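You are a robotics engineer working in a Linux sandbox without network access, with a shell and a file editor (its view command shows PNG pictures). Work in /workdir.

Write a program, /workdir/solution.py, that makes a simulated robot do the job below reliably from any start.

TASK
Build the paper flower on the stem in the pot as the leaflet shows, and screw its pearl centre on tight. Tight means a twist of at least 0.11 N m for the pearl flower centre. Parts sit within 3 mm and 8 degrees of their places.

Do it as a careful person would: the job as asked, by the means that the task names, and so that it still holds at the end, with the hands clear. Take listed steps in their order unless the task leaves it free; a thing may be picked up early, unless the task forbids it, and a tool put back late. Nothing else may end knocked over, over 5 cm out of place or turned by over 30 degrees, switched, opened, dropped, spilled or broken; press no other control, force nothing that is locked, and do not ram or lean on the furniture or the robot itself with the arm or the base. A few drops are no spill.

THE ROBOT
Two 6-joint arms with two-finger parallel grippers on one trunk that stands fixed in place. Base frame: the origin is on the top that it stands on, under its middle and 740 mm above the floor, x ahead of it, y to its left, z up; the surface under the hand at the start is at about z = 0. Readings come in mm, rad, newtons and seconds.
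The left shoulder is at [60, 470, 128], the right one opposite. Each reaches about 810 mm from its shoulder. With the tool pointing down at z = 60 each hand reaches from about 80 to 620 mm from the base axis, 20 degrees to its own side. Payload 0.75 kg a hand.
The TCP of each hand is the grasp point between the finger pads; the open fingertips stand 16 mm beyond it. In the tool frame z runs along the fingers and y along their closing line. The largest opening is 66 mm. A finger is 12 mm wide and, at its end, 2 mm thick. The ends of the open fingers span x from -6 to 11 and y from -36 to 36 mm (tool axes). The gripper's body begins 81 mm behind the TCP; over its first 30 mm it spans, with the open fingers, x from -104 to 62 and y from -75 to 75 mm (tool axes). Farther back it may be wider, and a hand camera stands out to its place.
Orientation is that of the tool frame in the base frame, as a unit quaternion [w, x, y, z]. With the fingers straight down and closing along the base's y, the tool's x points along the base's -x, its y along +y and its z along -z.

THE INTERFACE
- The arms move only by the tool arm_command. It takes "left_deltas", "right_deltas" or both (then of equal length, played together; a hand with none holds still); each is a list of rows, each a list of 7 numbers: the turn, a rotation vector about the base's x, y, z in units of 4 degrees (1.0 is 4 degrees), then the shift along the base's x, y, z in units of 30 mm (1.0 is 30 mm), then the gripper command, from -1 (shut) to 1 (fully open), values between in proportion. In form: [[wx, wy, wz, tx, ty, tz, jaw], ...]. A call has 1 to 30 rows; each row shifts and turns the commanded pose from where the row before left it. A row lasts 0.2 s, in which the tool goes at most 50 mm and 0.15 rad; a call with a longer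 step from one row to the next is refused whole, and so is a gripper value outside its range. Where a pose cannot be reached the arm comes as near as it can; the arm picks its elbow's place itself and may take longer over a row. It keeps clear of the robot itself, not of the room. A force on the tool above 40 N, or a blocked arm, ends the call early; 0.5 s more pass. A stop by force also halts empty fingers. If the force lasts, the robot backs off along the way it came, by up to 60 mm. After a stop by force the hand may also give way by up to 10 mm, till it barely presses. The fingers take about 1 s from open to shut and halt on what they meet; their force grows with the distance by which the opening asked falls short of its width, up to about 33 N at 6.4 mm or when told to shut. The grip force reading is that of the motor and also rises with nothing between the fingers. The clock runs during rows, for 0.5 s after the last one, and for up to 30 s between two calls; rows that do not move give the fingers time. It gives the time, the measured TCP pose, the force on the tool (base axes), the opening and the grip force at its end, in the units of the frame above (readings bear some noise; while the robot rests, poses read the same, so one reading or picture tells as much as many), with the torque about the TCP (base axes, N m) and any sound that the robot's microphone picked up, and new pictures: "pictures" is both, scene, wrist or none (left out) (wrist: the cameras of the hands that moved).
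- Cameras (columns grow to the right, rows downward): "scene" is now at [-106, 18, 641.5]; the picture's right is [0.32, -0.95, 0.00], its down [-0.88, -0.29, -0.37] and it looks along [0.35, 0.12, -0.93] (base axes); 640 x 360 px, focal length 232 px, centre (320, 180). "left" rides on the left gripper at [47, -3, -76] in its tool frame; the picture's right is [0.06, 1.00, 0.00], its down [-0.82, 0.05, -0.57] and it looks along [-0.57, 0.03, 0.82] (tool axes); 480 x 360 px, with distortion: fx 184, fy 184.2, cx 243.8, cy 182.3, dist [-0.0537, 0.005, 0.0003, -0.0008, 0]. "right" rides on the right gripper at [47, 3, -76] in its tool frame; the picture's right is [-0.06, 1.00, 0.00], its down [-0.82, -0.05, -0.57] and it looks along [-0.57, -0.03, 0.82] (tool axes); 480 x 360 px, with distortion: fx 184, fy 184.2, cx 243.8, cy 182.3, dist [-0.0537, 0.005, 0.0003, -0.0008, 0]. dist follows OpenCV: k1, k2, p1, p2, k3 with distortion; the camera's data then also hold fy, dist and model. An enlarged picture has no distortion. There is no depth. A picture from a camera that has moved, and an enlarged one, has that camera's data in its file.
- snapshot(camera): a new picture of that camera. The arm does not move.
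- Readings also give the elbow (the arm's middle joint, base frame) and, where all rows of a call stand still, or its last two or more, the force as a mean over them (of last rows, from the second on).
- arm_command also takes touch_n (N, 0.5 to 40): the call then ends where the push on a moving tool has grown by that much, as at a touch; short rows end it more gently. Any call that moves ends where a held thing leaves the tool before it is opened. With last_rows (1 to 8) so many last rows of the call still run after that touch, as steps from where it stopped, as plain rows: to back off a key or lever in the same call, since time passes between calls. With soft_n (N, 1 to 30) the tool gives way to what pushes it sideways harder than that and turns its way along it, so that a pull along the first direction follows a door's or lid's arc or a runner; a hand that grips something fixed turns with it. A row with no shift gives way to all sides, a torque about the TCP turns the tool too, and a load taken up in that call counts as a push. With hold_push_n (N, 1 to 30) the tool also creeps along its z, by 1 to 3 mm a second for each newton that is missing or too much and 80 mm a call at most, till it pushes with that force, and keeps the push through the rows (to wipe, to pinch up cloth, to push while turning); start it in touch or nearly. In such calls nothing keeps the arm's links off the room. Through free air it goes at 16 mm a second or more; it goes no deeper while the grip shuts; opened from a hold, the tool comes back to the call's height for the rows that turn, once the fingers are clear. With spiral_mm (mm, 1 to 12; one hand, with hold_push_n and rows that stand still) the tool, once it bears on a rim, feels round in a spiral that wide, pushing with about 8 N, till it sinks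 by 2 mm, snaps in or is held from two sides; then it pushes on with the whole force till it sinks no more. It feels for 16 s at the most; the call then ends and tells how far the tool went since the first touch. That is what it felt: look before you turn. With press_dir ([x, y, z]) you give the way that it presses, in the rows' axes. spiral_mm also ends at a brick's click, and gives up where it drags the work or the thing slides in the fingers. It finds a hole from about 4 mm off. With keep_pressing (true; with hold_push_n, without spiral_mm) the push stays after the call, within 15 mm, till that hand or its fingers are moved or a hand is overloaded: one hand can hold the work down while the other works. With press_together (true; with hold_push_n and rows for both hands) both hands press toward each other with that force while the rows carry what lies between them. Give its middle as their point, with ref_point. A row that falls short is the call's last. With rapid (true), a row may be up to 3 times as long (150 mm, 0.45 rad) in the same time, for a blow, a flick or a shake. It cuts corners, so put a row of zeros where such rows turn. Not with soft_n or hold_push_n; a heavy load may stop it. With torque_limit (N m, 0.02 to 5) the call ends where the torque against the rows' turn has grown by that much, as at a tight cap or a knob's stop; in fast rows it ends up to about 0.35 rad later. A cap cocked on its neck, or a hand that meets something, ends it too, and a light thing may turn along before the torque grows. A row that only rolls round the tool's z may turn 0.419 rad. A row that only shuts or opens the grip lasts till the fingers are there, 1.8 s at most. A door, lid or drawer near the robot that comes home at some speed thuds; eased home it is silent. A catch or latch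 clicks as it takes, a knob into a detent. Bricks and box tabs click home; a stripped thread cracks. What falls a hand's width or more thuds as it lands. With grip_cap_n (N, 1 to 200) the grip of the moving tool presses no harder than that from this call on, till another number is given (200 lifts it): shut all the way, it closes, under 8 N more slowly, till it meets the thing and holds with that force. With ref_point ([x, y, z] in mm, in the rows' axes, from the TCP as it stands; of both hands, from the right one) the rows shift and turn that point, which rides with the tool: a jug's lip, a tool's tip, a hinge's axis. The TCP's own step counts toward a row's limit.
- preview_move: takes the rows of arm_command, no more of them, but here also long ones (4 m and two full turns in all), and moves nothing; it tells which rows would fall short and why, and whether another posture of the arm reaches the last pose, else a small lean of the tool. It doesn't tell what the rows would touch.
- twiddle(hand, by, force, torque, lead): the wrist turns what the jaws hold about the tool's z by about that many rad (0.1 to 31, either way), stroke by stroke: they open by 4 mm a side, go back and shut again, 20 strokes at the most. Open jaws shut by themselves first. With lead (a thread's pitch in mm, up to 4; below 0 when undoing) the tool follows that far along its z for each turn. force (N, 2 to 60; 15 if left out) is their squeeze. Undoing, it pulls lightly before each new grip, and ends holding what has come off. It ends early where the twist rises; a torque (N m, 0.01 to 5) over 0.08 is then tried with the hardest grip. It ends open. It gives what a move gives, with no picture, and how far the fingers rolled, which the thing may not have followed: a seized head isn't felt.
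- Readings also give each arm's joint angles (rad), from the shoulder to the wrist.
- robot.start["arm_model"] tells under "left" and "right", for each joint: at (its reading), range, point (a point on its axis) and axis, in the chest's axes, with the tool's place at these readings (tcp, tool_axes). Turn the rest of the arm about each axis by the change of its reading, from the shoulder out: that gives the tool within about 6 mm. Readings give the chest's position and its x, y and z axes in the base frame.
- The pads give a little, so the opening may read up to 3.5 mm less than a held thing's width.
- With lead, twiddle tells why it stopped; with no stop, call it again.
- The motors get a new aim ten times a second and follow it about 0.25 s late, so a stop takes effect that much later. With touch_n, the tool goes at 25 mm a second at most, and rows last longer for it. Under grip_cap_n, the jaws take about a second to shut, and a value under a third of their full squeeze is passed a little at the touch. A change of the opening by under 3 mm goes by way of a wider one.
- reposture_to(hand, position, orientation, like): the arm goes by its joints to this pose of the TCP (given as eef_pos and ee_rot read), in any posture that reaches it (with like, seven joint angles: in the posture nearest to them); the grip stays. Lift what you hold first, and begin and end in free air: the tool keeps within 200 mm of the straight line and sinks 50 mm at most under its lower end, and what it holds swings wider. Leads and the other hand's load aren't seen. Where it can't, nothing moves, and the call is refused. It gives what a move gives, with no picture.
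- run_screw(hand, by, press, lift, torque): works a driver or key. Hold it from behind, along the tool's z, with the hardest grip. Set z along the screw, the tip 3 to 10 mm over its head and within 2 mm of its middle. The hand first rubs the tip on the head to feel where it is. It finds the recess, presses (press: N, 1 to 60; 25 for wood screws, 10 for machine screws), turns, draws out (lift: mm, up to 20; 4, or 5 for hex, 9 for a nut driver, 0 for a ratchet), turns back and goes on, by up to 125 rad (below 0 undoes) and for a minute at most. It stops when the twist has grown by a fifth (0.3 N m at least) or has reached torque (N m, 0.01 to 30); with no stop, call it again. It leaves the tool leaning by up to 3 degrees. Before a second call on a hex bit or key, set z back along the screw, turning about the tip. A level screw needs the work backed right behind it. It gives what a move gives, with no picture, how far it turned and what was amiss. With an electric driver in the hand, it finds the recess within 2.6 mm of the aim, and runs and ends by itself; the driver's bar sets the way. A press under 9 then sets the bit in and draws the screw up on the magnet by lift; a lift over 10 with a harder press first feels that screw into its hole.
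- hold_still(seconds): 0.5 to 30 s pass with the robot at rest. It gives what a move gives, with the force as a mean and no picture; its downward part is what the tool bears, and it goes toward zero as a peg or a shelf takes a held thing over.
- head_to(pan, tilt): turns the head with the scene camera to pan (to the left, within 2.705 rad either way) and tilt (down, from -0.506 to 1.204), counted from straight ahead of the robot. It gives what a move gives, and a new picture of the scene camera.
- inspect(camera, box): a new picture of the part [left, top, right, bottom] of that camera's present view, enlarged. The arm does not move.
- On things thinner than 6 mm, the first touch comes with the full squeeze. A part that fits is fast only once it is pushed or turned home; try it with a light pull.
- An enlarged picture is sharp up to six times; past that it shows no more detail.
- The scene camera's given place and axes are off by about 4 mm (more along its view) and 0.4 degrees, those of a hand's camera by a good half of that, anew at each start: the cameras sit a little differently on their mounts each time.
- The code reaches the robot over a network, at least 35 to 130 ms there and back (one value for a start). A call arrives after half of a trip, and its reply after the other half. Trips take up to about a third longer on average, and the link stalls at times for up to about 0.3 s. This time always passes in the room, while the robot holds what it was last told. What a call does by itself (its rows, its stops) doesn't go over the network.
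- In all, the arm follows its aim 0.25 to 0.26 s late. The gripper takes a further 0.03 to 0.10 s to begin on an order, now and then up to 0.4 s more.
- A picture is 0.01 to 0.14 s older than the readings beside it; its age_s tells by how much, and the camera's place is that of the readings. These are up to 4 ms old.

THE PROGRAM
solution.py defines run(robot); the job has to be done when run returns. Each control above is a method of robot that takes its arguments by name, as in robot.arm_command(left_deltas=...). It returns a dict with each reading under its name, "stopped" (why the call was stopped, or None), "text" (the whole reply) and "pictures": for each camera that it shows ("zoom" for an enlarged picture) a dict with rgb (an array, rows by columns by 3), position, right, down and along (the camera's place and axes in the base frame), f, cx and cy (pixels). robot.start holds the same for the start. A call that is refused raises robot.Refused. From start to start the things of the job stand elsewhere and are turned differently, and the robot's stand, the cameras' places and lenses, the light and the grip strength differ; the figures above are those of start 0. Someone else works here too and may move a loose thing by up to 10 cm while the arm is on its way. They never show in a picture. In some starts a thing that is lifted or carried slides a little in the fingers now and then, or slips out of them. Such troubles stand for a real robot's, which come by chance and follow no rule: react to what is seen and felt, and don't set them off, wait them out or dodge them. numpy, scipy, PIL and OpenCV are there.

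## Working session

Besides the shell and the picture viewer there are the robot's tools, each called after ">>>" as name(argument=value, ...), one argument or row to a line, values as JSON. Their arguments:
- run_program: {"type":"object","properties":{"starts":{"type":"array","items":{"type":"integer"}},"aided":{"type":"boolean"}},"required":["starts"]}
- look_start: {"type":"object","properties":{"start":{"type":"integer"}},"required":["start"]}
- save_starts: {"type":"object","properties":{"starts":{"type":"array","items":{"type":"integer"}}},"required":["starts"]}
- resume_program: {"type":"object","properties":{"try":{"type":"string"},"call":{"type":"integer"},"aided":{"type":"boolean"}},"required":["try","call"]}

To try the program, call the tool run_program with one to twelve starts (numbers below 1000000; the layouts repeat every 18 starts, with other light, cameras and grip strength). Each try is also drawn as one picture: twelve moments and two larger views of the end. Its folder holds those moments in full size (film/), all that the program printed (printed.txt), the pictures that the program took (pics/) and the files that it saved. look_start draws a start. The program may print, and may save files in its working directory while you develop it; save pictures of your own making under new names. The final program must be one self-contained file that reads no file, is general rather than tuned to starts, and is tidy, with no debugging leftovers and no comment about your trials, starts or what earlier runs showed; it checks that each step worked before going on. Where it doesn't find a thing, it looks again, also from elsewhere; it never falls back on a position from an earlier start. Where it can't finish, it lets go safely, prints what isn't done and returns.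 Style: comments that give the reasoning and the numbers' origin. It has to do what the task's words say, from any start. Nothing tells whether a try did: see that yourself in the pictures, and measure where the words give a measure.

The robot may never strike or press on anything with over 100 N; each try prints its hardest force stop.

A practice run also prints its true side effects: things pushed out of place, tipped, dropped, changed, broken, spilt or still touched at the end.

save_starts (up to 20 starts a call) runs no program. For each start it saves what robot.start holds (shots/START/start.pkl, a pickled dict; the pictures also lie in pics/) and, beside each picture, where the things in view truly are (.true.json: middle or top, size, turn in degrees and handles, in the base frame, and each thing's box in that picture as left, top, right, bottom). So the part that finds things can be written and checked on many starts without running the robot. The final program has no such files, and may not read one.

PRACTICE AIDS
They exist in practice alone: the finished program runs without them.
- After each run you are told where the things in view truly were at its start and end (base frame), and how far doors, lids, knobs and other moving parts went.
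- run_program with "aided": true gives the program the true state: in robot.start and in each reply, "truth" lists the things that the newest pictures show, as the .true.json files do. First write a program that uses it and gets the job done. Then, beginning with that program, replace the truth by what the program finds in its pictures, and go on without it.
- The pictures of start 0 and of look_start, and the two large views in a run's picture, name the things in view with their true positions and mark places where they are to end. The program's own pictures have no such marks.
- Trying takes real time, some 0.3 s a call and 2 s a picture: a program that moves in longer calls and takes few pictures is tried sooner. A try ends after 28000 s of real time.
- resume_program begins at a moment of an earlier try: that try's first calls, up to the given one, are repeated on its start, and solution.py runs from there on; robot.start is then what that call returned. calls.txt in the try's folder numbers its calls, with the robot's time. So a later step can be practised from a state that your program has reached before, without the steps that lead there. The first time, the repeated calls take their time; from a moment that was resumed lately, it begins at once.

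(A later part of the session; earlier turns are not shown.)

>>> run_program(
  starts=[1],
  aided=true,
)

```text
start 1: the program crashed; ended at 4 s after 2 calls; force stops 0; side effects: none; picture: runs/003_start1/film.png
truly, at the start (base frame, mm): weighted flower pot middle [238.0, -17.0, 99.0], turned -1.0 degrees; green paper leaf pair middle [452.0, -240.0, 18.0], turned -68.0 degrees; green stem sleeve middle [473.0, 9.0, 23.0], turned 54.0 degrees; teal paper calyx middle [300.0, -328.0, 12.0], turned 83.0 degrees; large purple petal ring middle [490.0, 313.0, 21.0], turned 32.0 degrees; pink petal ring middle [263.0, 135.0, 18.0], turned -114.0 degrees; small white petal ring middle [141.0, -229.0, 7.0], turned 82.0 degrees; yellow stamen ring middle [416.0, -50.0, 6.0], turned -86.0 degrees; pearl flower centre middle [107.0, -97.0, 12.0], turned 26.0 degrees; leaf board middle [343.0, -235.0, 3.0], turned -90.0 degrees; petal board middle [346.0, 256.0, 3.0], turned -93.0 degrees; flower leaflet middle [624.0, -20.0, 133.0], turned -91.0 degrees; orange t-shirt middle [297.0, 537.0, 40.0], its own corners (two of the hem, then the upper outer ends) [[378.0, 557.0, 11.0], [298.0, 570.0, 6.0], [224.0, 604.0, 6.0], [329.0, 459.0, 11.0]], the middle of its top edge [217.0, 499.0, 16.0], 19% lying open
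truly, at the end (base frame, mm): weighted flower pot middle [238.0, -17.0, 99.0], turned -1.0 degrees; green paper leaf pair middle [452.0, -240.0, 18.0], turned -68.0 degrees; green stem sleeve middle [473.0, 9.0, 23.0], turned 54.0 degrees; teal paper calyx middle [300.0, -328.0, 12.0], turned 83.0 degrees; large purple petal ring middle [490.0, 313.0, 21.0], turned 32.0 degrees; pink petal ring middle [263.0, 135.0, 18.0], turned -114.0 degrees; small white petal ring middle [141.0, -229.0, 7.0], turned 82.0 degrees; yellow stamen ring middle [416.0, -50.0, 6.0], turned -86.0 degrees; pearl flower centre middle [107.0, -97.0, 12.0], turned 26.0 degrees; orange t-shirt middle [297.0, 537.0, 40.0], its own corners (two of the hem, then the upper outer ends) [[378.0, 557.0, 11.0], [298.0, 570.0, 6.0], [224.0, 604.0, 6.0], [329.0, 459.0, 11.0]], the middle of its top edge [217.0, 499.0, 16.0], 19% lying open; petal board middle [346.0, 256.0, 3.0], turned -93.0 degrees; t-shirt tray middle [383.0, 543.0, 23.0], turned -90.0 degrees; leaf board middle [343.0, -235.0, 3.0], turned -90.0 degrees; blue t-shirt middle [467.0, 549.0, 34.0], its own corners (two of the hem, then the upper outer ends) [[514.0, 572.0, 6.0], [501.0, 512.0, 5.0], [479.0, 470.0, 5.0], [436.0, 579.0, 5.0]], the middle of its top edge [480.0, 493.0, 33.0], 19% lying open
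452.0, -240.0, 18.0], 'size': [167.0, 44.0, 24.0], 'yaw': -68.0, 'tilt': 0, 'foot_top_z': [6.0, 30.0]}
{'name': 'green stem sleeve', 'centre': [473.0, 9.0, 23.0], 'size': [20.0, 20.0, 45.0], 'yaw': 54.0, 'tilt': 0, 'foot_top_z': [0.0, 45.0]}
{'name': 'teal paper calyx', 'centre': [300.0, -328.0, 12.0], 'size': [89.0, 94.0, 12.0], 'yaw': 83.0, 'tilt': 0, 'foot_top_z': [6.0, 18.0]}
{'name': 'large purple petal ring', 'centre': [490.0, 313.0, 21.0], 'size': [145.0, 132.0, 30.0], 'yaw': 32.0, 'tilt': 0, 'foot_top_z': [6.0, 36.0]}
{'name': 'pink petal ring', 'centre': [263.0, 135.0, 18.0], 'size': [115.0, 104.0, 23.0], 'yaw': -114.0, 'tilt': 0, 'foot_top_z': [6.0, 29.0]}
{'name': 'small white petal ring', 'centre': [141.0, -229.0, 7.0], 'size': [80.0, 80.0, 15.0], 'yaw': 82.0, 'tilt': 0, 'foot_top_z': [0.0, 15.0]}
{'name': 'yellow stamen ring', 'centre': [416.0, -50.0, 6.0], 'size': [44.0, 42.0, 12.0], 'yaw': -86.0, 'tilt': 0, 'foot_top_z': [0.0, 12.0]}
{'name': 'pearl flower centre', 'centre': [107.0, -97.0, 12.0], 'size': [28.0, 28.0, 25.0], 'yaw': 26.0, 'tilt': 0, 'foot_top_z': [0.0, 25.0]}
{'name': 'orange t-shirt', 'centre': [297.0, 537.0, 40.0], 'corners': [[219.0, 490.0, 14.0], [357.0, 460.0, 8.0], [374.0, 590.0, 19.0], [223.0, 617.0, 22.0]], 'top_z': 121.0, 'own_corners': [[378.0, 557.0, 11.0], [298.0, 570.0, 6.0], [224.0, 604.0, 6.0], [329.0, 459.0, 11.0]], 'lies_open': 0.19, 'neck': [217.0, 499.0, 16.0]}
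{'name': 'petal board', 'centre': [346.0, 256.0, 3.0], 'size': [300.0, 290.0, 6.0], 'yaw': -93.0, 'tilt': 0, 'foot_top_z': [0.0, 6.0]}
{'name': 't-shirt tray', 'centre': [383.0, 543.0, 23.0], 'size': [190.0, 360.0, 45.0], 'yaw': -90.0, 'tilt': 0, 'foot_top_z': [0.0, 45.0]}
{'name': 'leaf board', 'centre': [343.0, -235.0, 3.0], 'size': [260.0, 290.0, 6.0], 'yaw': -90.0, 'tilt': 0, 'foot_top_z': [0.0, 6.0]}
{'name': 'blue t-shirt', 'centre': [467.0, 549.0, 34.0], 'corners': [[387.0, 533.0, 37.0], [489.0, 459.0, 9.0], [555.0, 597.0, 7.0], [407.0, 611.0, 11.0]], 'top_z': 104.0, 'own_corners': [[514.0, 572.0, 6.0], [501.0, 512.0, 5.0], [479.0, 470.0, 5.0], [436.0, 579.0, 5.0]], 'lies_open': 0.19, 'neck': [480.0, 493.0, 33.0]}
Traceback (most recent call last):
  File "solution.py", line 13, in run
    b=t['box']
      ~^^^^^^^
KeyError: 'box'
```

```bash
cd /workdir; ls runs/003_start1 runs/003_start1/*/; head -c 2500 runs/003_start1/printed.txt
cat > solution.py <<'E'
import numpy as np
def run(robot):
    s=robot.start
    L=np.array([250,400,330.])-s['left_eef_pos']; R=np.array([250,-400,330.])-s['right_eef_pos']
    n=12
    r=robot.arm_command(left_deltas=[[0,0,0,*(L/30/n),1]]*n,right_deltas=[[0,0,0,*(R/30/n),1]]*n)
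    r=robot.head_to(pan=0,tilt=0.9)
    c=r['pictures']['scene']
    for t in r['truth']:
        if 'size' not in t or 'board' in t['name'] or 'tray' in t['name']: continue
        d=np.array(t['centre'])-c['position']; zz=d@c['along']
        cx,cy=c['cx']+c['f']*(d@c['right'])/zz,c['cy']+c['f']*(d@c['down'])/zz
        w=max(max(t['size'])*c['f']/zz*0.6,20)
        z=robot.inspect(camera='scene',box=[int(cx-w),max(0,int(cy-w)),int(cx+w),int(cy+w)])
        z=z['pictures']['zoom']
        print(t['name'],z['rgb'].shape,z['f'],z['cx'],z['cy'])
E
```

```text
runs/003_start1:
calls.txt
film
film.png
pics
printed.txt
solution.py

runs/003_start1/film/:
00_0s.png
01_0s.png
02_0s.png
03_4s.png
04_4s.png
05_4s.png
06_4s.png
07_4s.png
08_4s.png
09_4s.png
10_4s.png
11_4s.png

runs/003_start1/pics/:
000_left.json
000_left.png
000_right.json
000_right.png
000_scene.json
000_scene.png
002_scene.json
002_scene.png
clock: 3.0
left_eef_pos: [253.3, 398.0, 333.3]
left_ee_rot: [-0.003, 0.001, 1.0, -0.001]
left_force: [4.8, -2.0, 2.8]
left_wrist_torque: [-0.12, -0.28, 0.03]
left_gripper_width: 66.0
left_grip_force: 0.1
left_joint angles: [0.353, -0.435, 0.0, 1.637, 0.005, 1.946, 0.351]
left_elbow: [-8.1, 495.2, 425.1]
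right_eef_pos: [253.1, -398.9, 332.5]
right_ee_rot: [-0.007, -0.001, 1.0, 0.0]
right_force: [5.5, 2.2, 2.6]
right_wrist_torque: [0.04, -0.29, -0.06]
right_gripper_width: 66.0
right_grip_force: 0.1
right_joint angles: [0.349, -0.433, 0.0, 1.639, 0.005, 1.95, 0.349]
right_elbow: [-7.0, -494.0, 425.1]
left joints allow a turn about the tool's z of: [3.316, -2.618]
right joints allow a turn about the tool's z of: [2.618, -3.316]
chest position: [0.0, -0.1, 127.8]
chest axes: [[1.0, 0.0, 0.0], [0.0, 1.0, 0.0], [0.0, 0.0, 1.0]]
head pan, tilt: [-0.007, 1.025]
clock: 4.1
left_eef_pos: [253.3, 398.9, 333.2]
left_ee_rot: [-0.004, 0.001, 1.0, 0.0]
left_force: [4.2, -2.7, 2.2]
left_wrist_torque: [-0.07, -0.26, 0.06]
left_gripper_width: 66.0
left_grip_force: 0.2
left_joint angles: [0.347, -0.435, 0.0, 1.639, 0.005, 1.948, 0.347]
left_elbow: [-8.1, 495.2, 425.1]
right_eef_pos: [252.7, -399.4, 332.6]
right_ee_rot: [-0.007, 0.0, 1.0, 0.0]
right_force: [3.8, 2.0, 2.2]
right_wrist_torque: [0.08, -0.27, -0.02]
right_gripper_width: 66.0
right_grip_force: 0.1
right_joint angles: [0.346, -0.435, 0.0, 1.639, 0.005, 1.951, 0.347]
right_elbow: [-8.0, -494.0, 424.8]
chest position: [0.0, -0.1, 127.8]
chest axes: [[1.0, 0.0, 0.0], [0.0, 1.0, 0.0], [0.0, 0.0, 1.0]]
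head pan, tilt: [0.0, 0.901]
{'name': 'weighted flower pot', 'centre': [238.0, -17.0, 99.0], 'size': [120.0, 120.0, 198.0], 'yaw': -1.0, 'tilt': 0, 'foot_top_z': [0.0, 198.0]}
{'name': 'green paper leaf pair', 'centre': [452.0, -240.0, 18.0], 'size': [167.0, 44.0, 24.0], 'yaw': -68.0, 'tilt': 0, 'foot_top_z': [6.0, 30.0]}
{'name': 'green stem sleeve', 'centre': [473.0, 9.0, 23.0], 'size': [20.0, 20.0, 45.0], 'yaw': 54.0, 'tilt': 0, 'foot_top_z': [0.0, 45.0]}
{'name': 'teal paper calyx', 'centre': [300.0, -328.0, 12.0], 'size': [89.0, 94.0, 12.0], 'yaw': 83.0, 'tilt': 0, 'foot_top_z': [6.0, 18.0]}
{'name': 'large purple petal ring', 'centre': [490.0, 313.0, 21.0], 'size': [145.0, 132.0, 30.0], 'yaw': 32.0, 'tilt': 0, 'foot_top_z': [6.0, 36.0]}
{'name': 'pink petal ring', 'centre': [263.0, 135.0, 18.0], 'size': [115.0, 104.0, 23.0], 'yaw': -114.0, 'tilt': 0, 'foot_top_z': [6.0, 29.0]}
{'name': 'small white petal ring', 'cent
```

>>> run_program(
  starts=[1],
  aided=true,
)

```text
start 1: the program ran to its end; ended at 5 s after 11 calls; force stops 0; side effects: none; picture: runs/004_start1/film.png
truly, at the start (base frame, mm): weighted flower pot middle [238.0, -17.0, 99.0], turned -1.0 degrees; green paper leaf pair middle [452.0, -240.0, 18.0], turned -68.0 degrees; green stem sleeve middle [473.0, 9.0, 23.0], turned 54.0 degrees; teal paper calyx middle [300.0, -328.0, 12.0], turned 83.0 degrees; large purple petal ring middle [490.0, 313.0, 21.0], turned 32.0 degrees; pink petal ring middle [263.0, 135.0, 18.0], turned -114.0 degrees; small white petal ring middle [141.0, -229.0, 7.0], turned 82.0 degrees; yellow stamen ring middle [416.0, -50.0, 6.0], turned -86.0 degrees; pearl flower centre middle [107.0, -97.0, 12.0], turned 26.0 degrees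; leaf board middle [343.0, -235.0, 3.0], turned -90.0 degrees; petal board middle [346.0, 256.0, 3.0], turned -93.0 degrees; flower leaflet middle [624.0, -20.0, 133.0], turned -91.0 degrees; orange t-shirt middle [297.0, 537.0, 40.0], its own corners (two of the hem, then the upper outer ends) [[378.0, 557.0, 11.0], [298.0, 570.0, 6.0], [224.0, 604.0, 6.0], [329.0, 459.0, 11.0]], the middle of its top edge [217.0, 499.0, 16.0], 19% lying open
truly, at the end (base frame, mm): weighted flower pot middle [238.0, -17.0, 99.0], turned -1.0 degrees; green paper leaf pair middle [452.0, -240.0, 18.0], turned -68.0 degrees; green stem sleeve middle [473.0, 9.0, 23.0], turned 54.0 degrees; teal paper calyx middle [300.0, -328.0, 12.0], turned 83.0 degrees; large purple petal ring middle [490.0, 313.0, 21.0], turned 32.0 degrees; pink petal ring middle [263.0, 135.0, 18.0], turned -114.0 degrees; small white petal ring middle [141.0, -229.0, 7.0], turned 82.0 degrees; yellow stamen ring middle [416.0, -50.0, 6.0], turned -86.0 degrees; pearl flower centre middle [107.0, -97.0, 12.0], turned 26.0 degrees; orange t-shirt middle [297.0, 537.0, 40.0], its own corners (two of the hem, then the upper outer ends) [[378.0, 557.0, 11.0], [298.0, 570.0, 6.0], [224.0, 604.0, 6.0], [329.0, 459.0, 11.0]], the middle of its top edge [217.0, 499.0, 16.0], 19% lying open; petal board middle [346.0, 256.0, 3.0], turned -93.0 degrees; t-shirt tray middle [383.0, 543.0, 23.0], turned -90.0 degrees; leaf board middle [343.0, -235.0, 3.0], turned -90.0 degrees; blue t-shirt middle [467.0, 549.0, 34.0], its own corners (two of the hem, then the upper outer ends) [[514.0, 572.0, 6.0], [501.0, 512.0, 5.0], [479.0, 470.0, 5.0], [436.0, 579.0, 5.0]], the middle of its top edge [480.0, 493.0, 33.0], 19%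 lying open
weighted flower pot (360, 640, 3) 971.4 296.8 35.6
green paper leaf pair (360, 640, 3) 1486.6 -102.7 218.2
green stem sleeve (360, 640, 3) 2452.9 347.0 297.0
teal paper calyx (360, 640, 3) 2393.0 -729.3 -140.5
large purple petal ring (360, 640, 3) 1752.0 959.6 289.3
pink petal ring (360, 640, 3) 1886.8 676.5 -152.3
small white petal ring (360, 640, 3) 2452.9 -535.0 -684.0
yellow stamen ring (360, 640, 3) 2452.9 176.0 135.0
pearl flower centre (360, 640, 3) 2452.9 -58.0 -810.0
```

```bash
cd /workdir; ls runs/004_start1/pics; cat runs/004_start1/calls.txt | cut -c1-200; cat > mont.py <<'E'
import sys,cv2,numpy as np
def mont(files,out,cols=3,w=None,label=True):
    ims=[cv2.imread(f) if isinstance(f,str) else f for f in files]
    if w: ims=[cv2.resize(i,(w,int(i.shape[0]*w/i.shape[1])),interpolation=cv2.INTER_AREA if w<i.shape[1] else cv2.INTER_CUBIC) for i in ims]
    H=max(i.shape[0] for i in ims);W=max(i.shape[1] for i in ims)
    rows=(len(ims)+cols-1)//cols
    M=np.zeros((rows*H,cols*W,3),np.uint8)
    for k,i in enumerate(ims):
        y,x=k//cols*H,k%cols*W
        M[y:y+i.shape[0],x:x+i.shape[1]]=i
        if label and isinstance(files[k],str): cv2.putText(M,files[k].split('/')[-1][:-4],(x+3,y+14),0,0.45,(0,0,255),1)
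    cv2.imwrite(out,M)
if __name__=='__main__':
    mont(sys.argv[4:],sys.argv[1],int(sys.argv[2]),int(sys.argv[3]) or None)
E
python3 mont.py pics/m1.png 3 0 runs/004_start1/pics/*zoom*.png
```

```text
000_left.json
000_left.png
000_right.json
000_right.png
000_scene.json
000_scene.png
002_scene.json
002_scene.png
003_zoom.json
003_zoom.png
004_zoom.json
004_zoom.png
005_zoom.json
005_zoom.png
006_zoom.json
006_zoom.png
007_zoom.json
007_zoom.png
008_zoom.json
008_zoom.png
009_zoom.json
009_zoom.png
010_zoom.json
010_zoom.png
011_zoom.json
011_zoom.png
1 3.0 s arm_command
2 4.1 s head_to
3 4.2 s inspect
4 4.3 s inspect
5 4.3 s inspect
6 4.4 s inspect
7 4.5 s inspect
8 4.6 s inspect
9 4.7 s inspect
10 4.7 s inspect
11 4.8 s inspect
```

View /workdir/pics/m1.png

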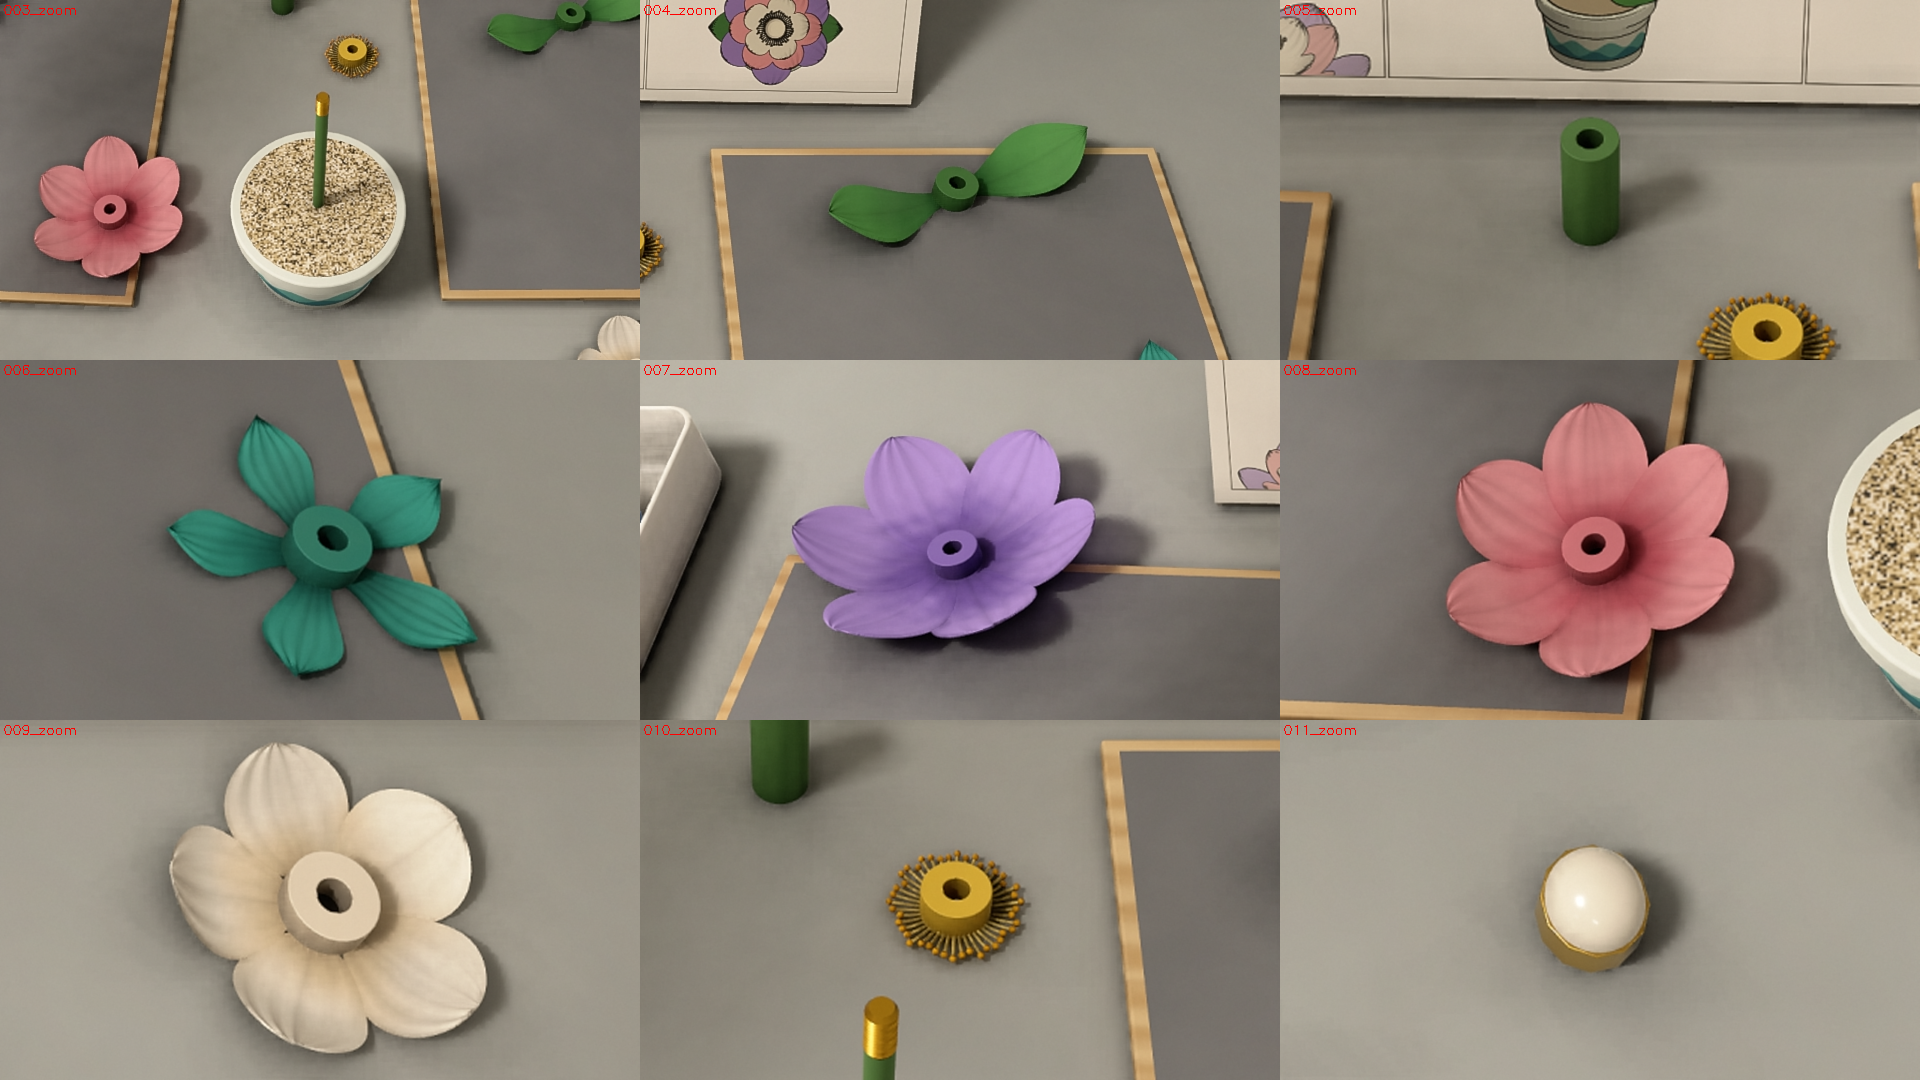

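View /workdir/runs/004_start1/pics/002_scene.png

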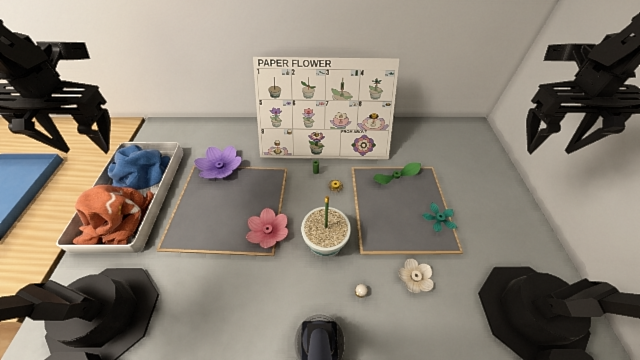

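```bash
cd /workdir; cat > solution.py <<'E'
import numpy as np
def run(robot):
    for b in [[245,55,325,100],[325,55,405,100],[245,92,325,137],[325,92,405,137],[250,120,330,165],[325,120,405,165],[340,128,393,158],[293,128,346,158]]:
        robot.inspect(camera='scene',box=b)
E
```

```text
(no output)
```

>>> resume_program(
  try="004_start1",
  call=2,
)

```text
start 1: the program ran to its end; ended at 5 s after 8 calls; force stops 0; side effects: none; picture: runs/005_start1/film.png
truly, at the start (base frame, mm): weighted flower pot middle [238.0, -17.0, 99.0], turned -1.0 degrees; green paper leaf pair middle [452.0, -240.0, 18.0], turned -68.0 degrees; green stem sleeve middle [473.0, 9.0, 23.0], turned 54.0 degrees; teal paper calyx middle [300.0, -328.0, 12.0], turned 83.0 degrees; large purple petal ring middle [490.0, 313.0, 21.0], turned 32.0 degrees; pink petal ring middle [263.0, 135.0, 18.0], turned -114.0 degrees; small white petal ring middle [141.0, -229.0, 7.0], turned 82.0 degrees; yellow stamen ring middle [416.0, -50.0, 6.0], turned -86.0 degrees; pearl flower centre middle [107.0, -97.0, 12.0], turned 26.0 degrees; leaf board middle [343.0, -235.0, 3.0], turned -90.0 degrees; petal board middle [346.0, 256.0, 3.0], turned -93.0 degrees; flower leaflet middle [624.0, -20.0, 133.0], turned -91.0 degrees; orange t-shirt middle [297.0, 537.0, 40.0], its own corners (two of the hem, then the upper outer ends) [[378.0, 557.0, 11.0], [298.0, 570.0, 6.0], [224.0, 604.0, 6.0], [329.0, 459.0, 11.0]], the middle of its top edge [217.0, 499.0, 16.0], 19% lying open
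truly, at the end (base frame, mm): weighted flower pot middle [238.0, -17.0, 99.0], turned -1.0 degrees; green paper leaf pair middle [452.0, -240.0, 18.0], turned -68.0 degrees; green stem sleeve middle [473.0, 9.0, 23.0], turned 54.0 degrees; teal paper calyx middle [300.0, -328.0, 12.0], turned 83.0 degrees; large purple petal ring middle [490.0, 313.0, 21.0], turned 32.0 degrees; pink petal ring middle [263.0, 135.0, 18.0], turned -114.0 degrees; small white petal ring middle [141.0, -229.0, 7.0], turned 82.0 degrees; yellow stamen ring middle [416.0, -50.0, 6.0], turned -86.0 degrees; pearl flower centre middle [107.0, -97.0, 12.0], turned 26.0 degrees; orange t-shirt middle [297.0, 537.0, 40.0], its own corners (two of the hem, then the upper outer ends) [[378.0, 557.0, 11.0], [298.0, 570.0, 6.0], [224.0, 604.0, 6.0], [329.0, 459.0, 11.0]], the middle of its top edge [217.0, 499.0, 16.0], 19% lying open; petal board middle [346.0, 256.0, 3.0], turned -93.0 degrees; t-shirt tray middle [383.0, 543.0, 23.0], turned -90.0 degrees; leaf board middle [343.0, -235.0, 3.0], turned -90.0 degrees; blue t-shirt middle [467.0, 549.0, 34.0], its own corners (two of the hem, then the upper outer ends) [[514.0, 572.0, 6.0], [501.0, 512.0, 5.0], [479.0, 470.0, 5.0], [436.0, 579.0, 5.0]], the middle of its top edge [480.0, 493.0, 33.0], 19% lying open
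```

```bash
cd /workdir; ls runs; python3 mont.py pics/m1.png 2 0 runs/005*/pics/*zoom*.png
```

```text
002_start1
003_start1
004_start1
005_start1
```

View /workdir/pics/m1.png

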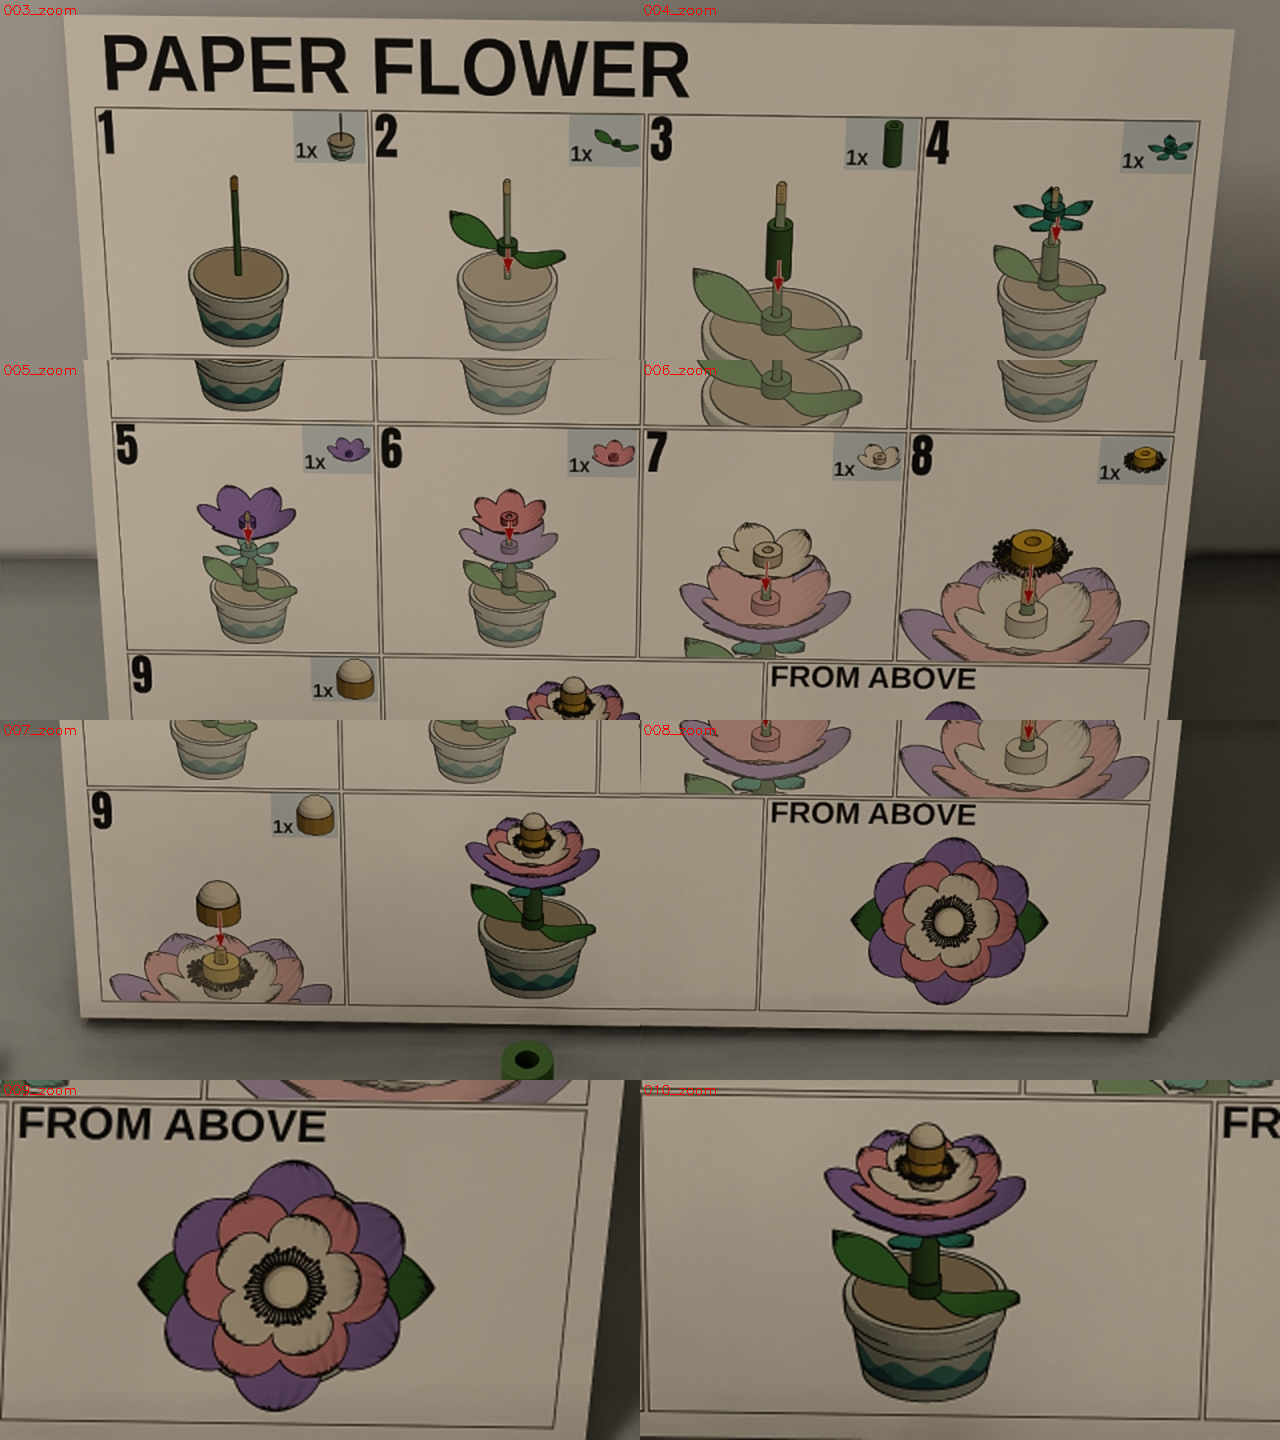

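View /workdir/runs/005_start1/film.png

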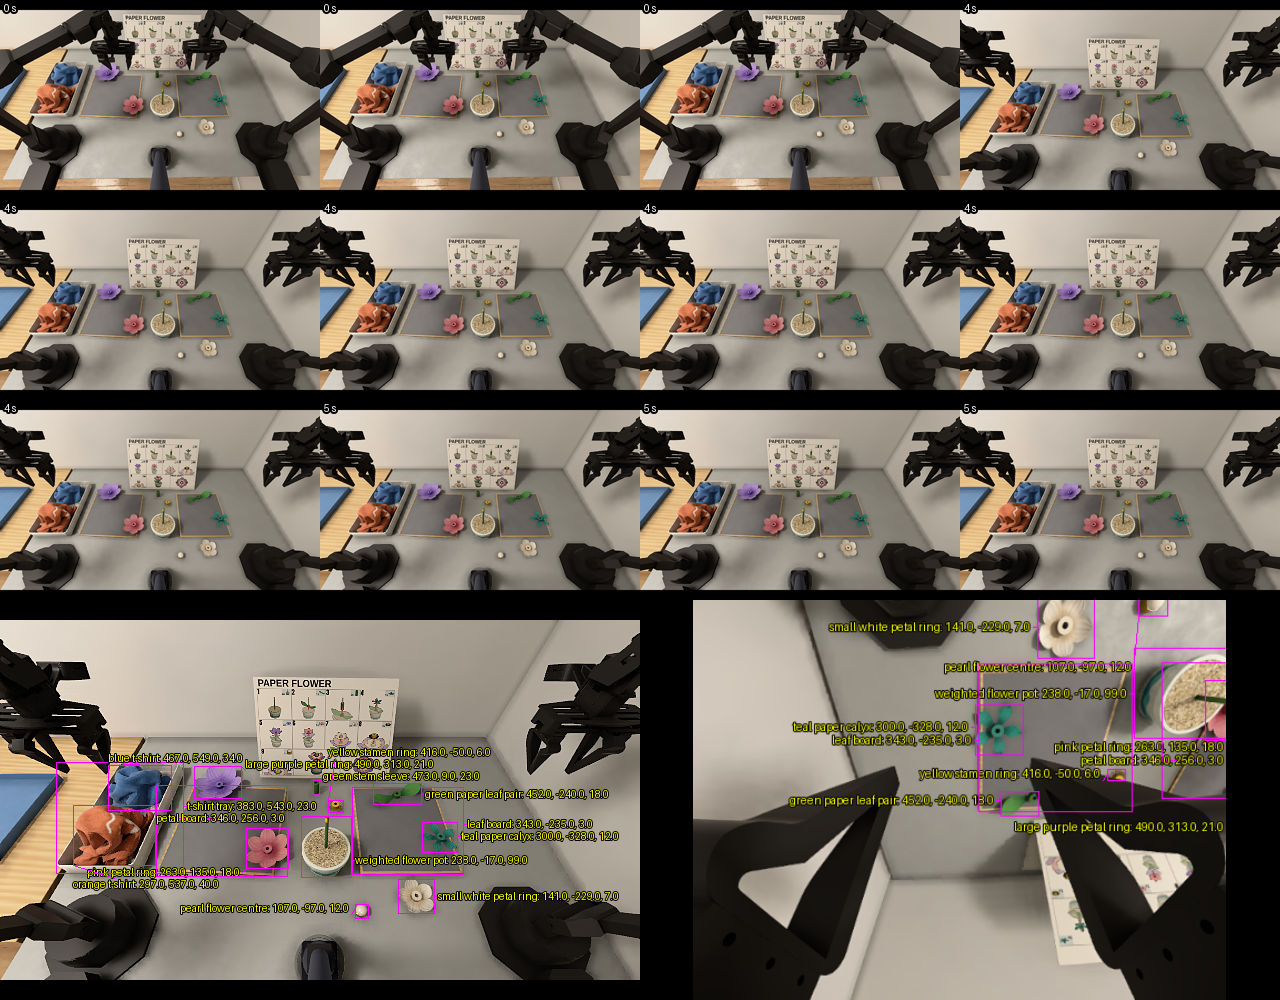

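```bash
cd /workdir; cat runs/004_start1/pics/007_zoom.json; echo; cat runs/004_start1/pics/002_scene.json; python3 - <<'E'
import pickle,cv2
from mont import mont
ims=[cv2.cvtColor(pickle.load(open(f'shots/{s}/start.pkl','rb'))['pictures']['scene']['rgb'],cv2.COLOR_RGB2BGR) for s in range(18)]
mont(ims,'pics/m1.png',3)
E
```

```text
{"position": [-83.7, 0.0, 661.0], "right": [0.0005, -1.0, 0.0], "down": [-0.7837, -0.0004, -0.6212], "along": [0.6212, 0.0003, -0.7837], "f": 1752.0, "cx": 959.6, "cy": 289.3, "age_s": 0.045}
{"position": [-83.7, 0.0, 661.0], "right": [0.0005, -1.0, 0.0], "down": [-0.7837, -0.0004, -0.6211], "along": [0.6211, 0.0003, -0.7837], "f": 272.5, "cx": 320.0, "cy": 180.0, "age_s": 0.033}
```

View /workdir/pics/m1.png

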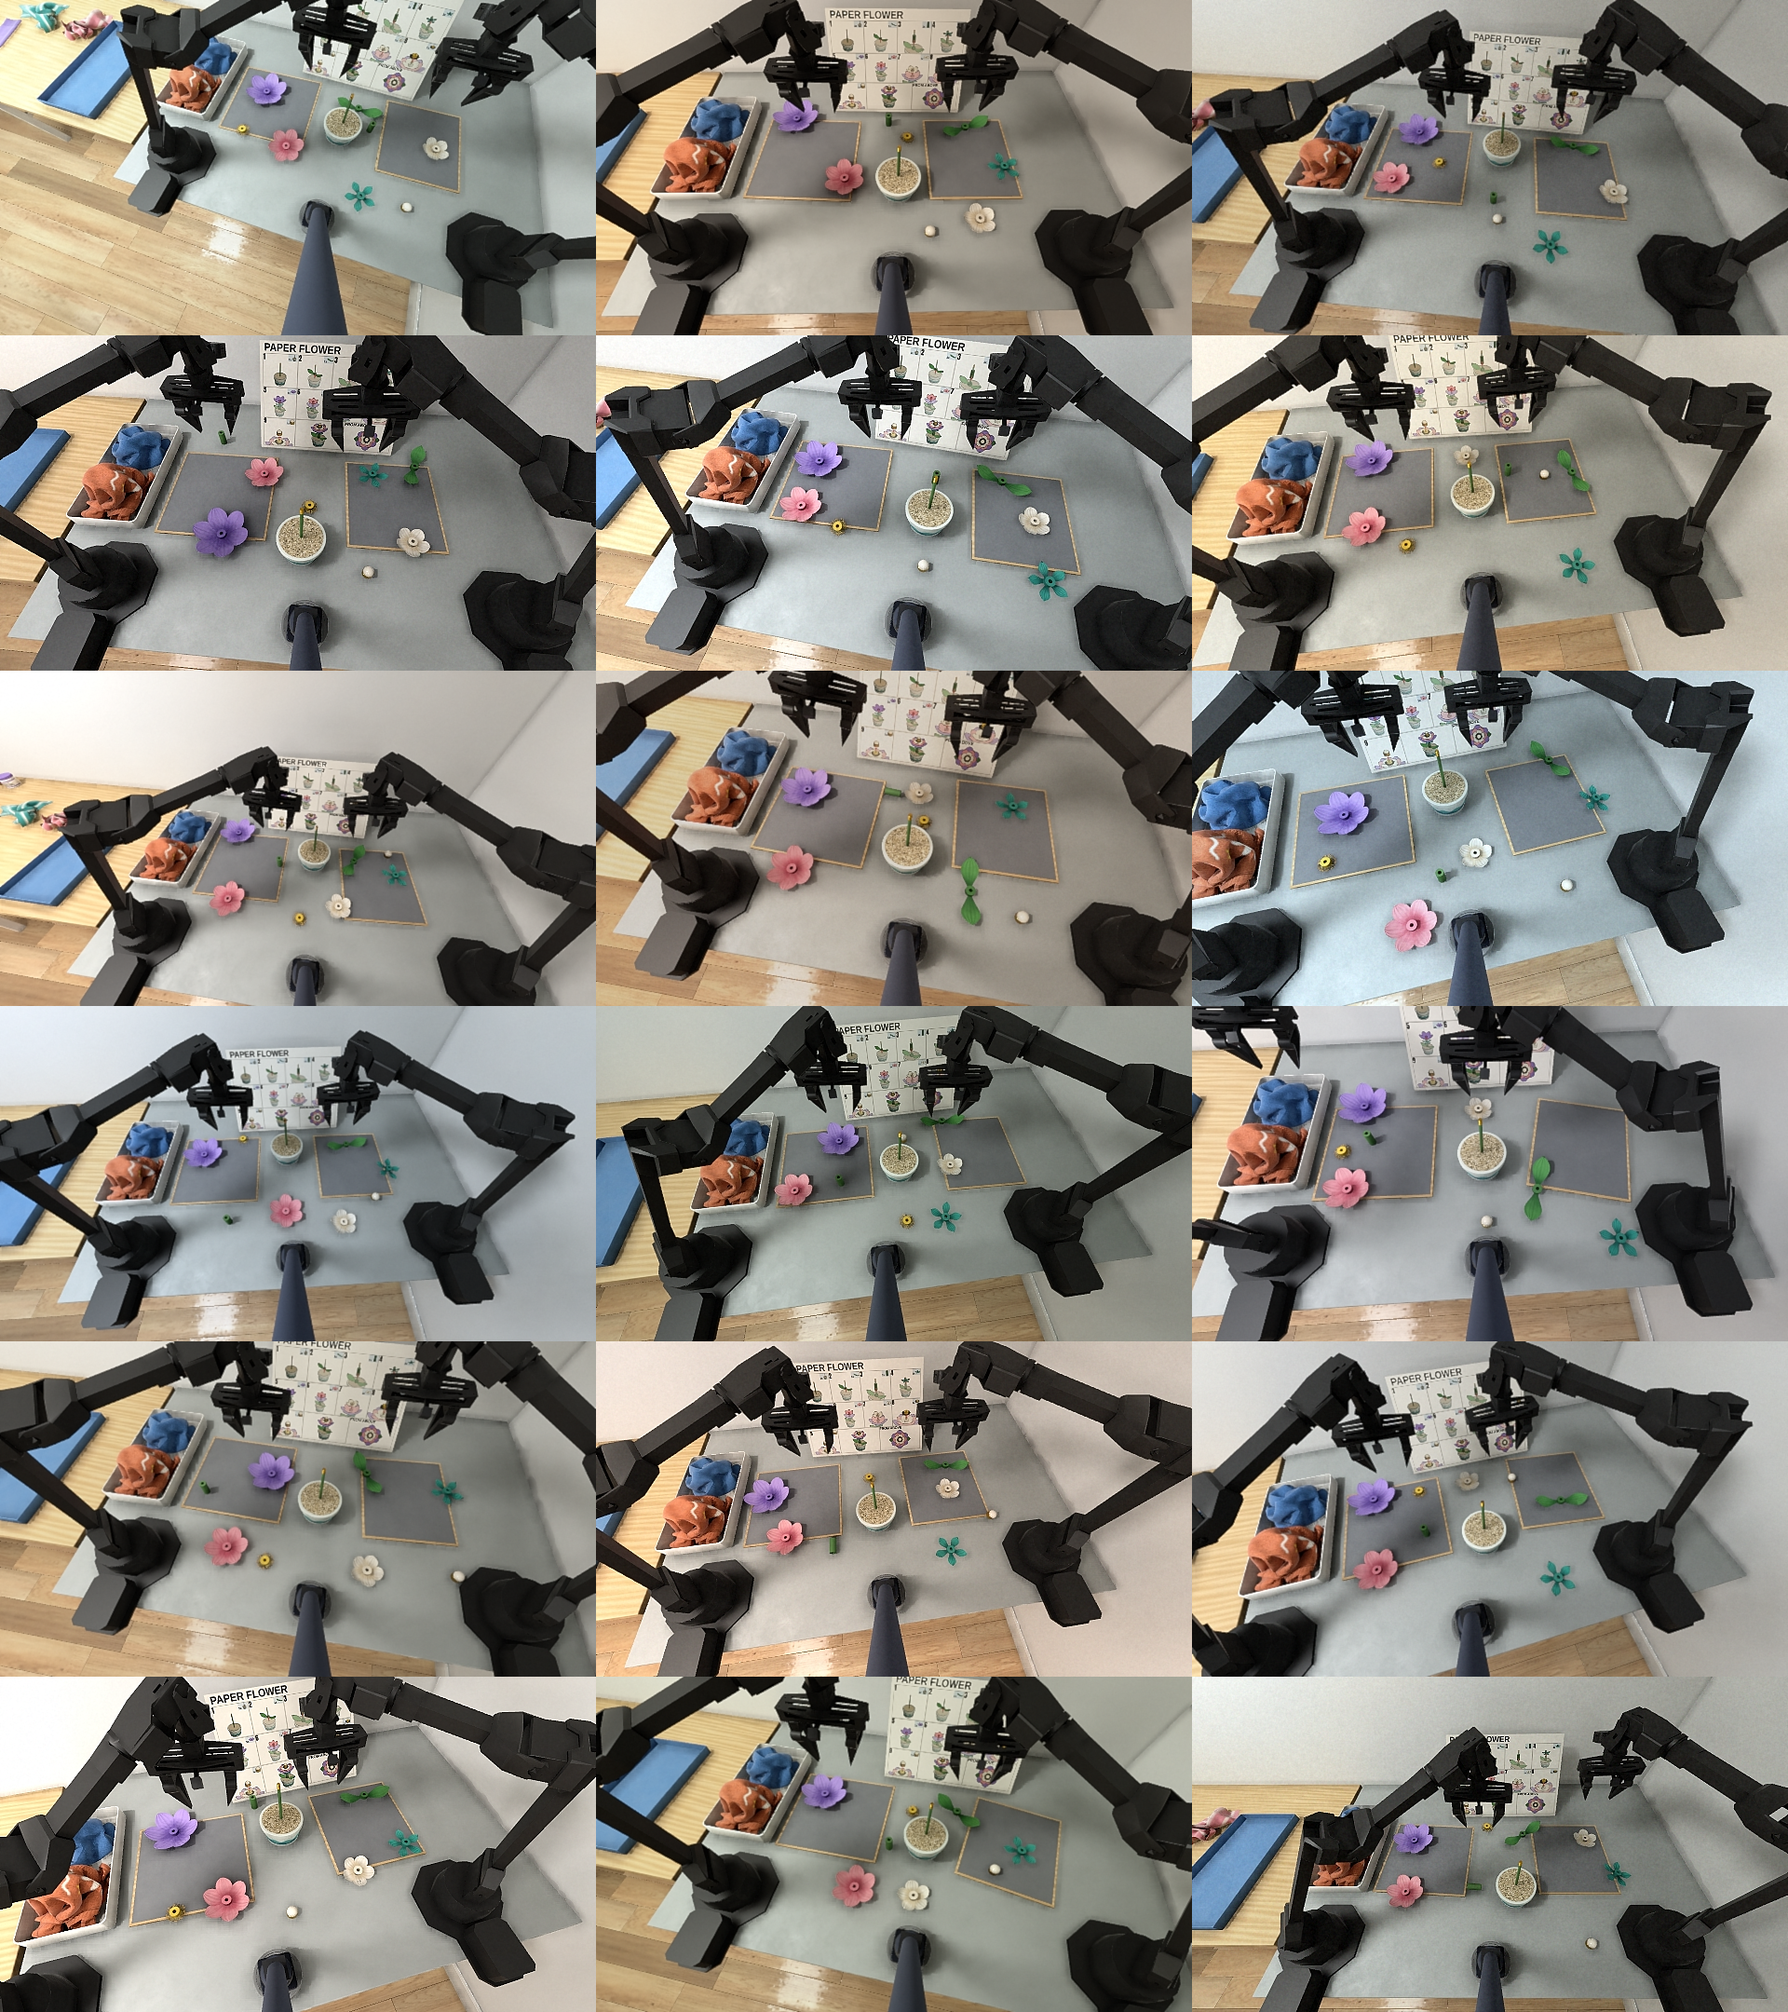

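```bash
cd /workdir; mkdir -p dev; cat > dev/rec.py <<'E'
import pickle as _pk
class Rec:
    """development only: logs every call"""
    def __init__(s,robot):
        s._r=robot; s.start=robot.start; s.Refused=robot.Refused; s.f=open('log.pkl','wb'); s.n=0
        s._log('start',{},robot.start)
    def _log(s,name,kw,r):
        d={k:v for k,v in r.items() if k!='pictures'}
        d['pictures']={c:{a:b for a,b in p.items() if a!='rgb'} for c,p in r.get('pictures',{}).items()}
        _pk.dump((name,kw,d),s.f); s.f.flush()
    def __getattr__(s,name):
        fn=getattr(s._r,name)
        def w(**kw):
            r=fn(**kw); s.n+=1; s._log(name,kw,r); return r
        return w
E
cat > dev/base0.py <<'E'
import numpy as np
from scipy.spatial.transform import Rotation as Rot
np.set_printoptions(precision=2,suppress=True,linewidth=160)
DOWN=np.diag([-1.,1,-1])
def rz(a): return Rot.from_euler('z',a,degrees=True).as_matrix()
def rv(v): return Rot.from_rotvec(v,degrees=True).as_matrix()
class Arm:
    def __init__(s,robot,h):
        s.robot=robot;s.h=h;s.upd(robot.start);s.cp=s.p.copy();s.cR=s.R.copy();s.jaw=1
    def upd(s,r):
        s.r=r;s.p=np.array(r[s.h+'_eef_pos']);q=r[s.h+'_ee_rot'];s.R=Rot.from_quat([*q[1:],q[0]]).as_matrix();s.F=np.array(r[s.h+'_force'])
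    def go(s,p,R=None,step=30,still=0,**kw):
        R=s.cR if R is None else R
        d=np.array(p,float)-s.cp;w=Rot.from_matrix(R@s.cR.T).as_rotvec(degrees=True)
        n=int(max(1,np.ceil(np.linalg.norm(d)/step),np.ceil(np.linalg.norm(w)/8)))
        r=s.robot.arm_command(**{s.h+'_deltas':[[*(w/4/n),*(d/30/n),s.jaw]]*n+[[0]*6+[s.jaw]]*still},**kw)
        s.cp=np.array(p,float);s.cR=R;s.upd(r);return r
    def rows(s,rows,**kw):
        r=s.robot.arm_command(**{s.h+'_deltas':[[*(np.array(x[:3])/4),*(np.array(x[3:6])/30),s.jaw] for x in rows]},**kw);s.upd(r);return r
    def err(s): return s.p-s.cp,Rot.from_matrix(s.R@s.cR.T).as_rotvec(degrees=True)
E
cat > dev/t1.py <<'E'
def run(robot):
    robot=Rec(robot)
    L,R=Arm(robot,'left'),Arm(robot,'right')
    L.go([250,400,330],DOWN);R.go([250,-400,330],DOWN)
    robot.head_to(pan=0,tilt=1.0)
    A=L
    A.go([300,50,300]);print('arr',*A.err(),A.F)
    for i in range(3): A.go(A.cp);print('still',*A.err(),A.F)
    for ax in range(3):
        for sg in (1,-1):
            o=[]
            for i in range(8):
                A.go(A.cp+np.eye(3)[ax]*sg*1.0);o.append(A.p[ax])
            print(ax,sg,np.array(o),A.cp,A.p,A.F)
    rng=np.random.default_rng(0)
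    for A,sg in ((L,1),(R,-1)):
        for i in range(30):
            p=[rng.uniform(180,400),sg*rng.uniform(-80,300),rng.uniform(250,300)]
            if i>=18: p=[rng.uniform(200,400),sg*rng.uniform(190,330),rng.uniform(120,200)]
            if i==18: A.go([p[0],p[1],280])
            A.go(p,rv([*rng.uniform(-12,12,2),0])@rz(rng.uniform(-70,70))@DOWN,still=2,pictures='wrist')
        A.go([250,400*sg,330],DOWN)
E
cat dev/rec.py dev/base0.py dev/t1.py > solution.py
```

```text
(no output)
```

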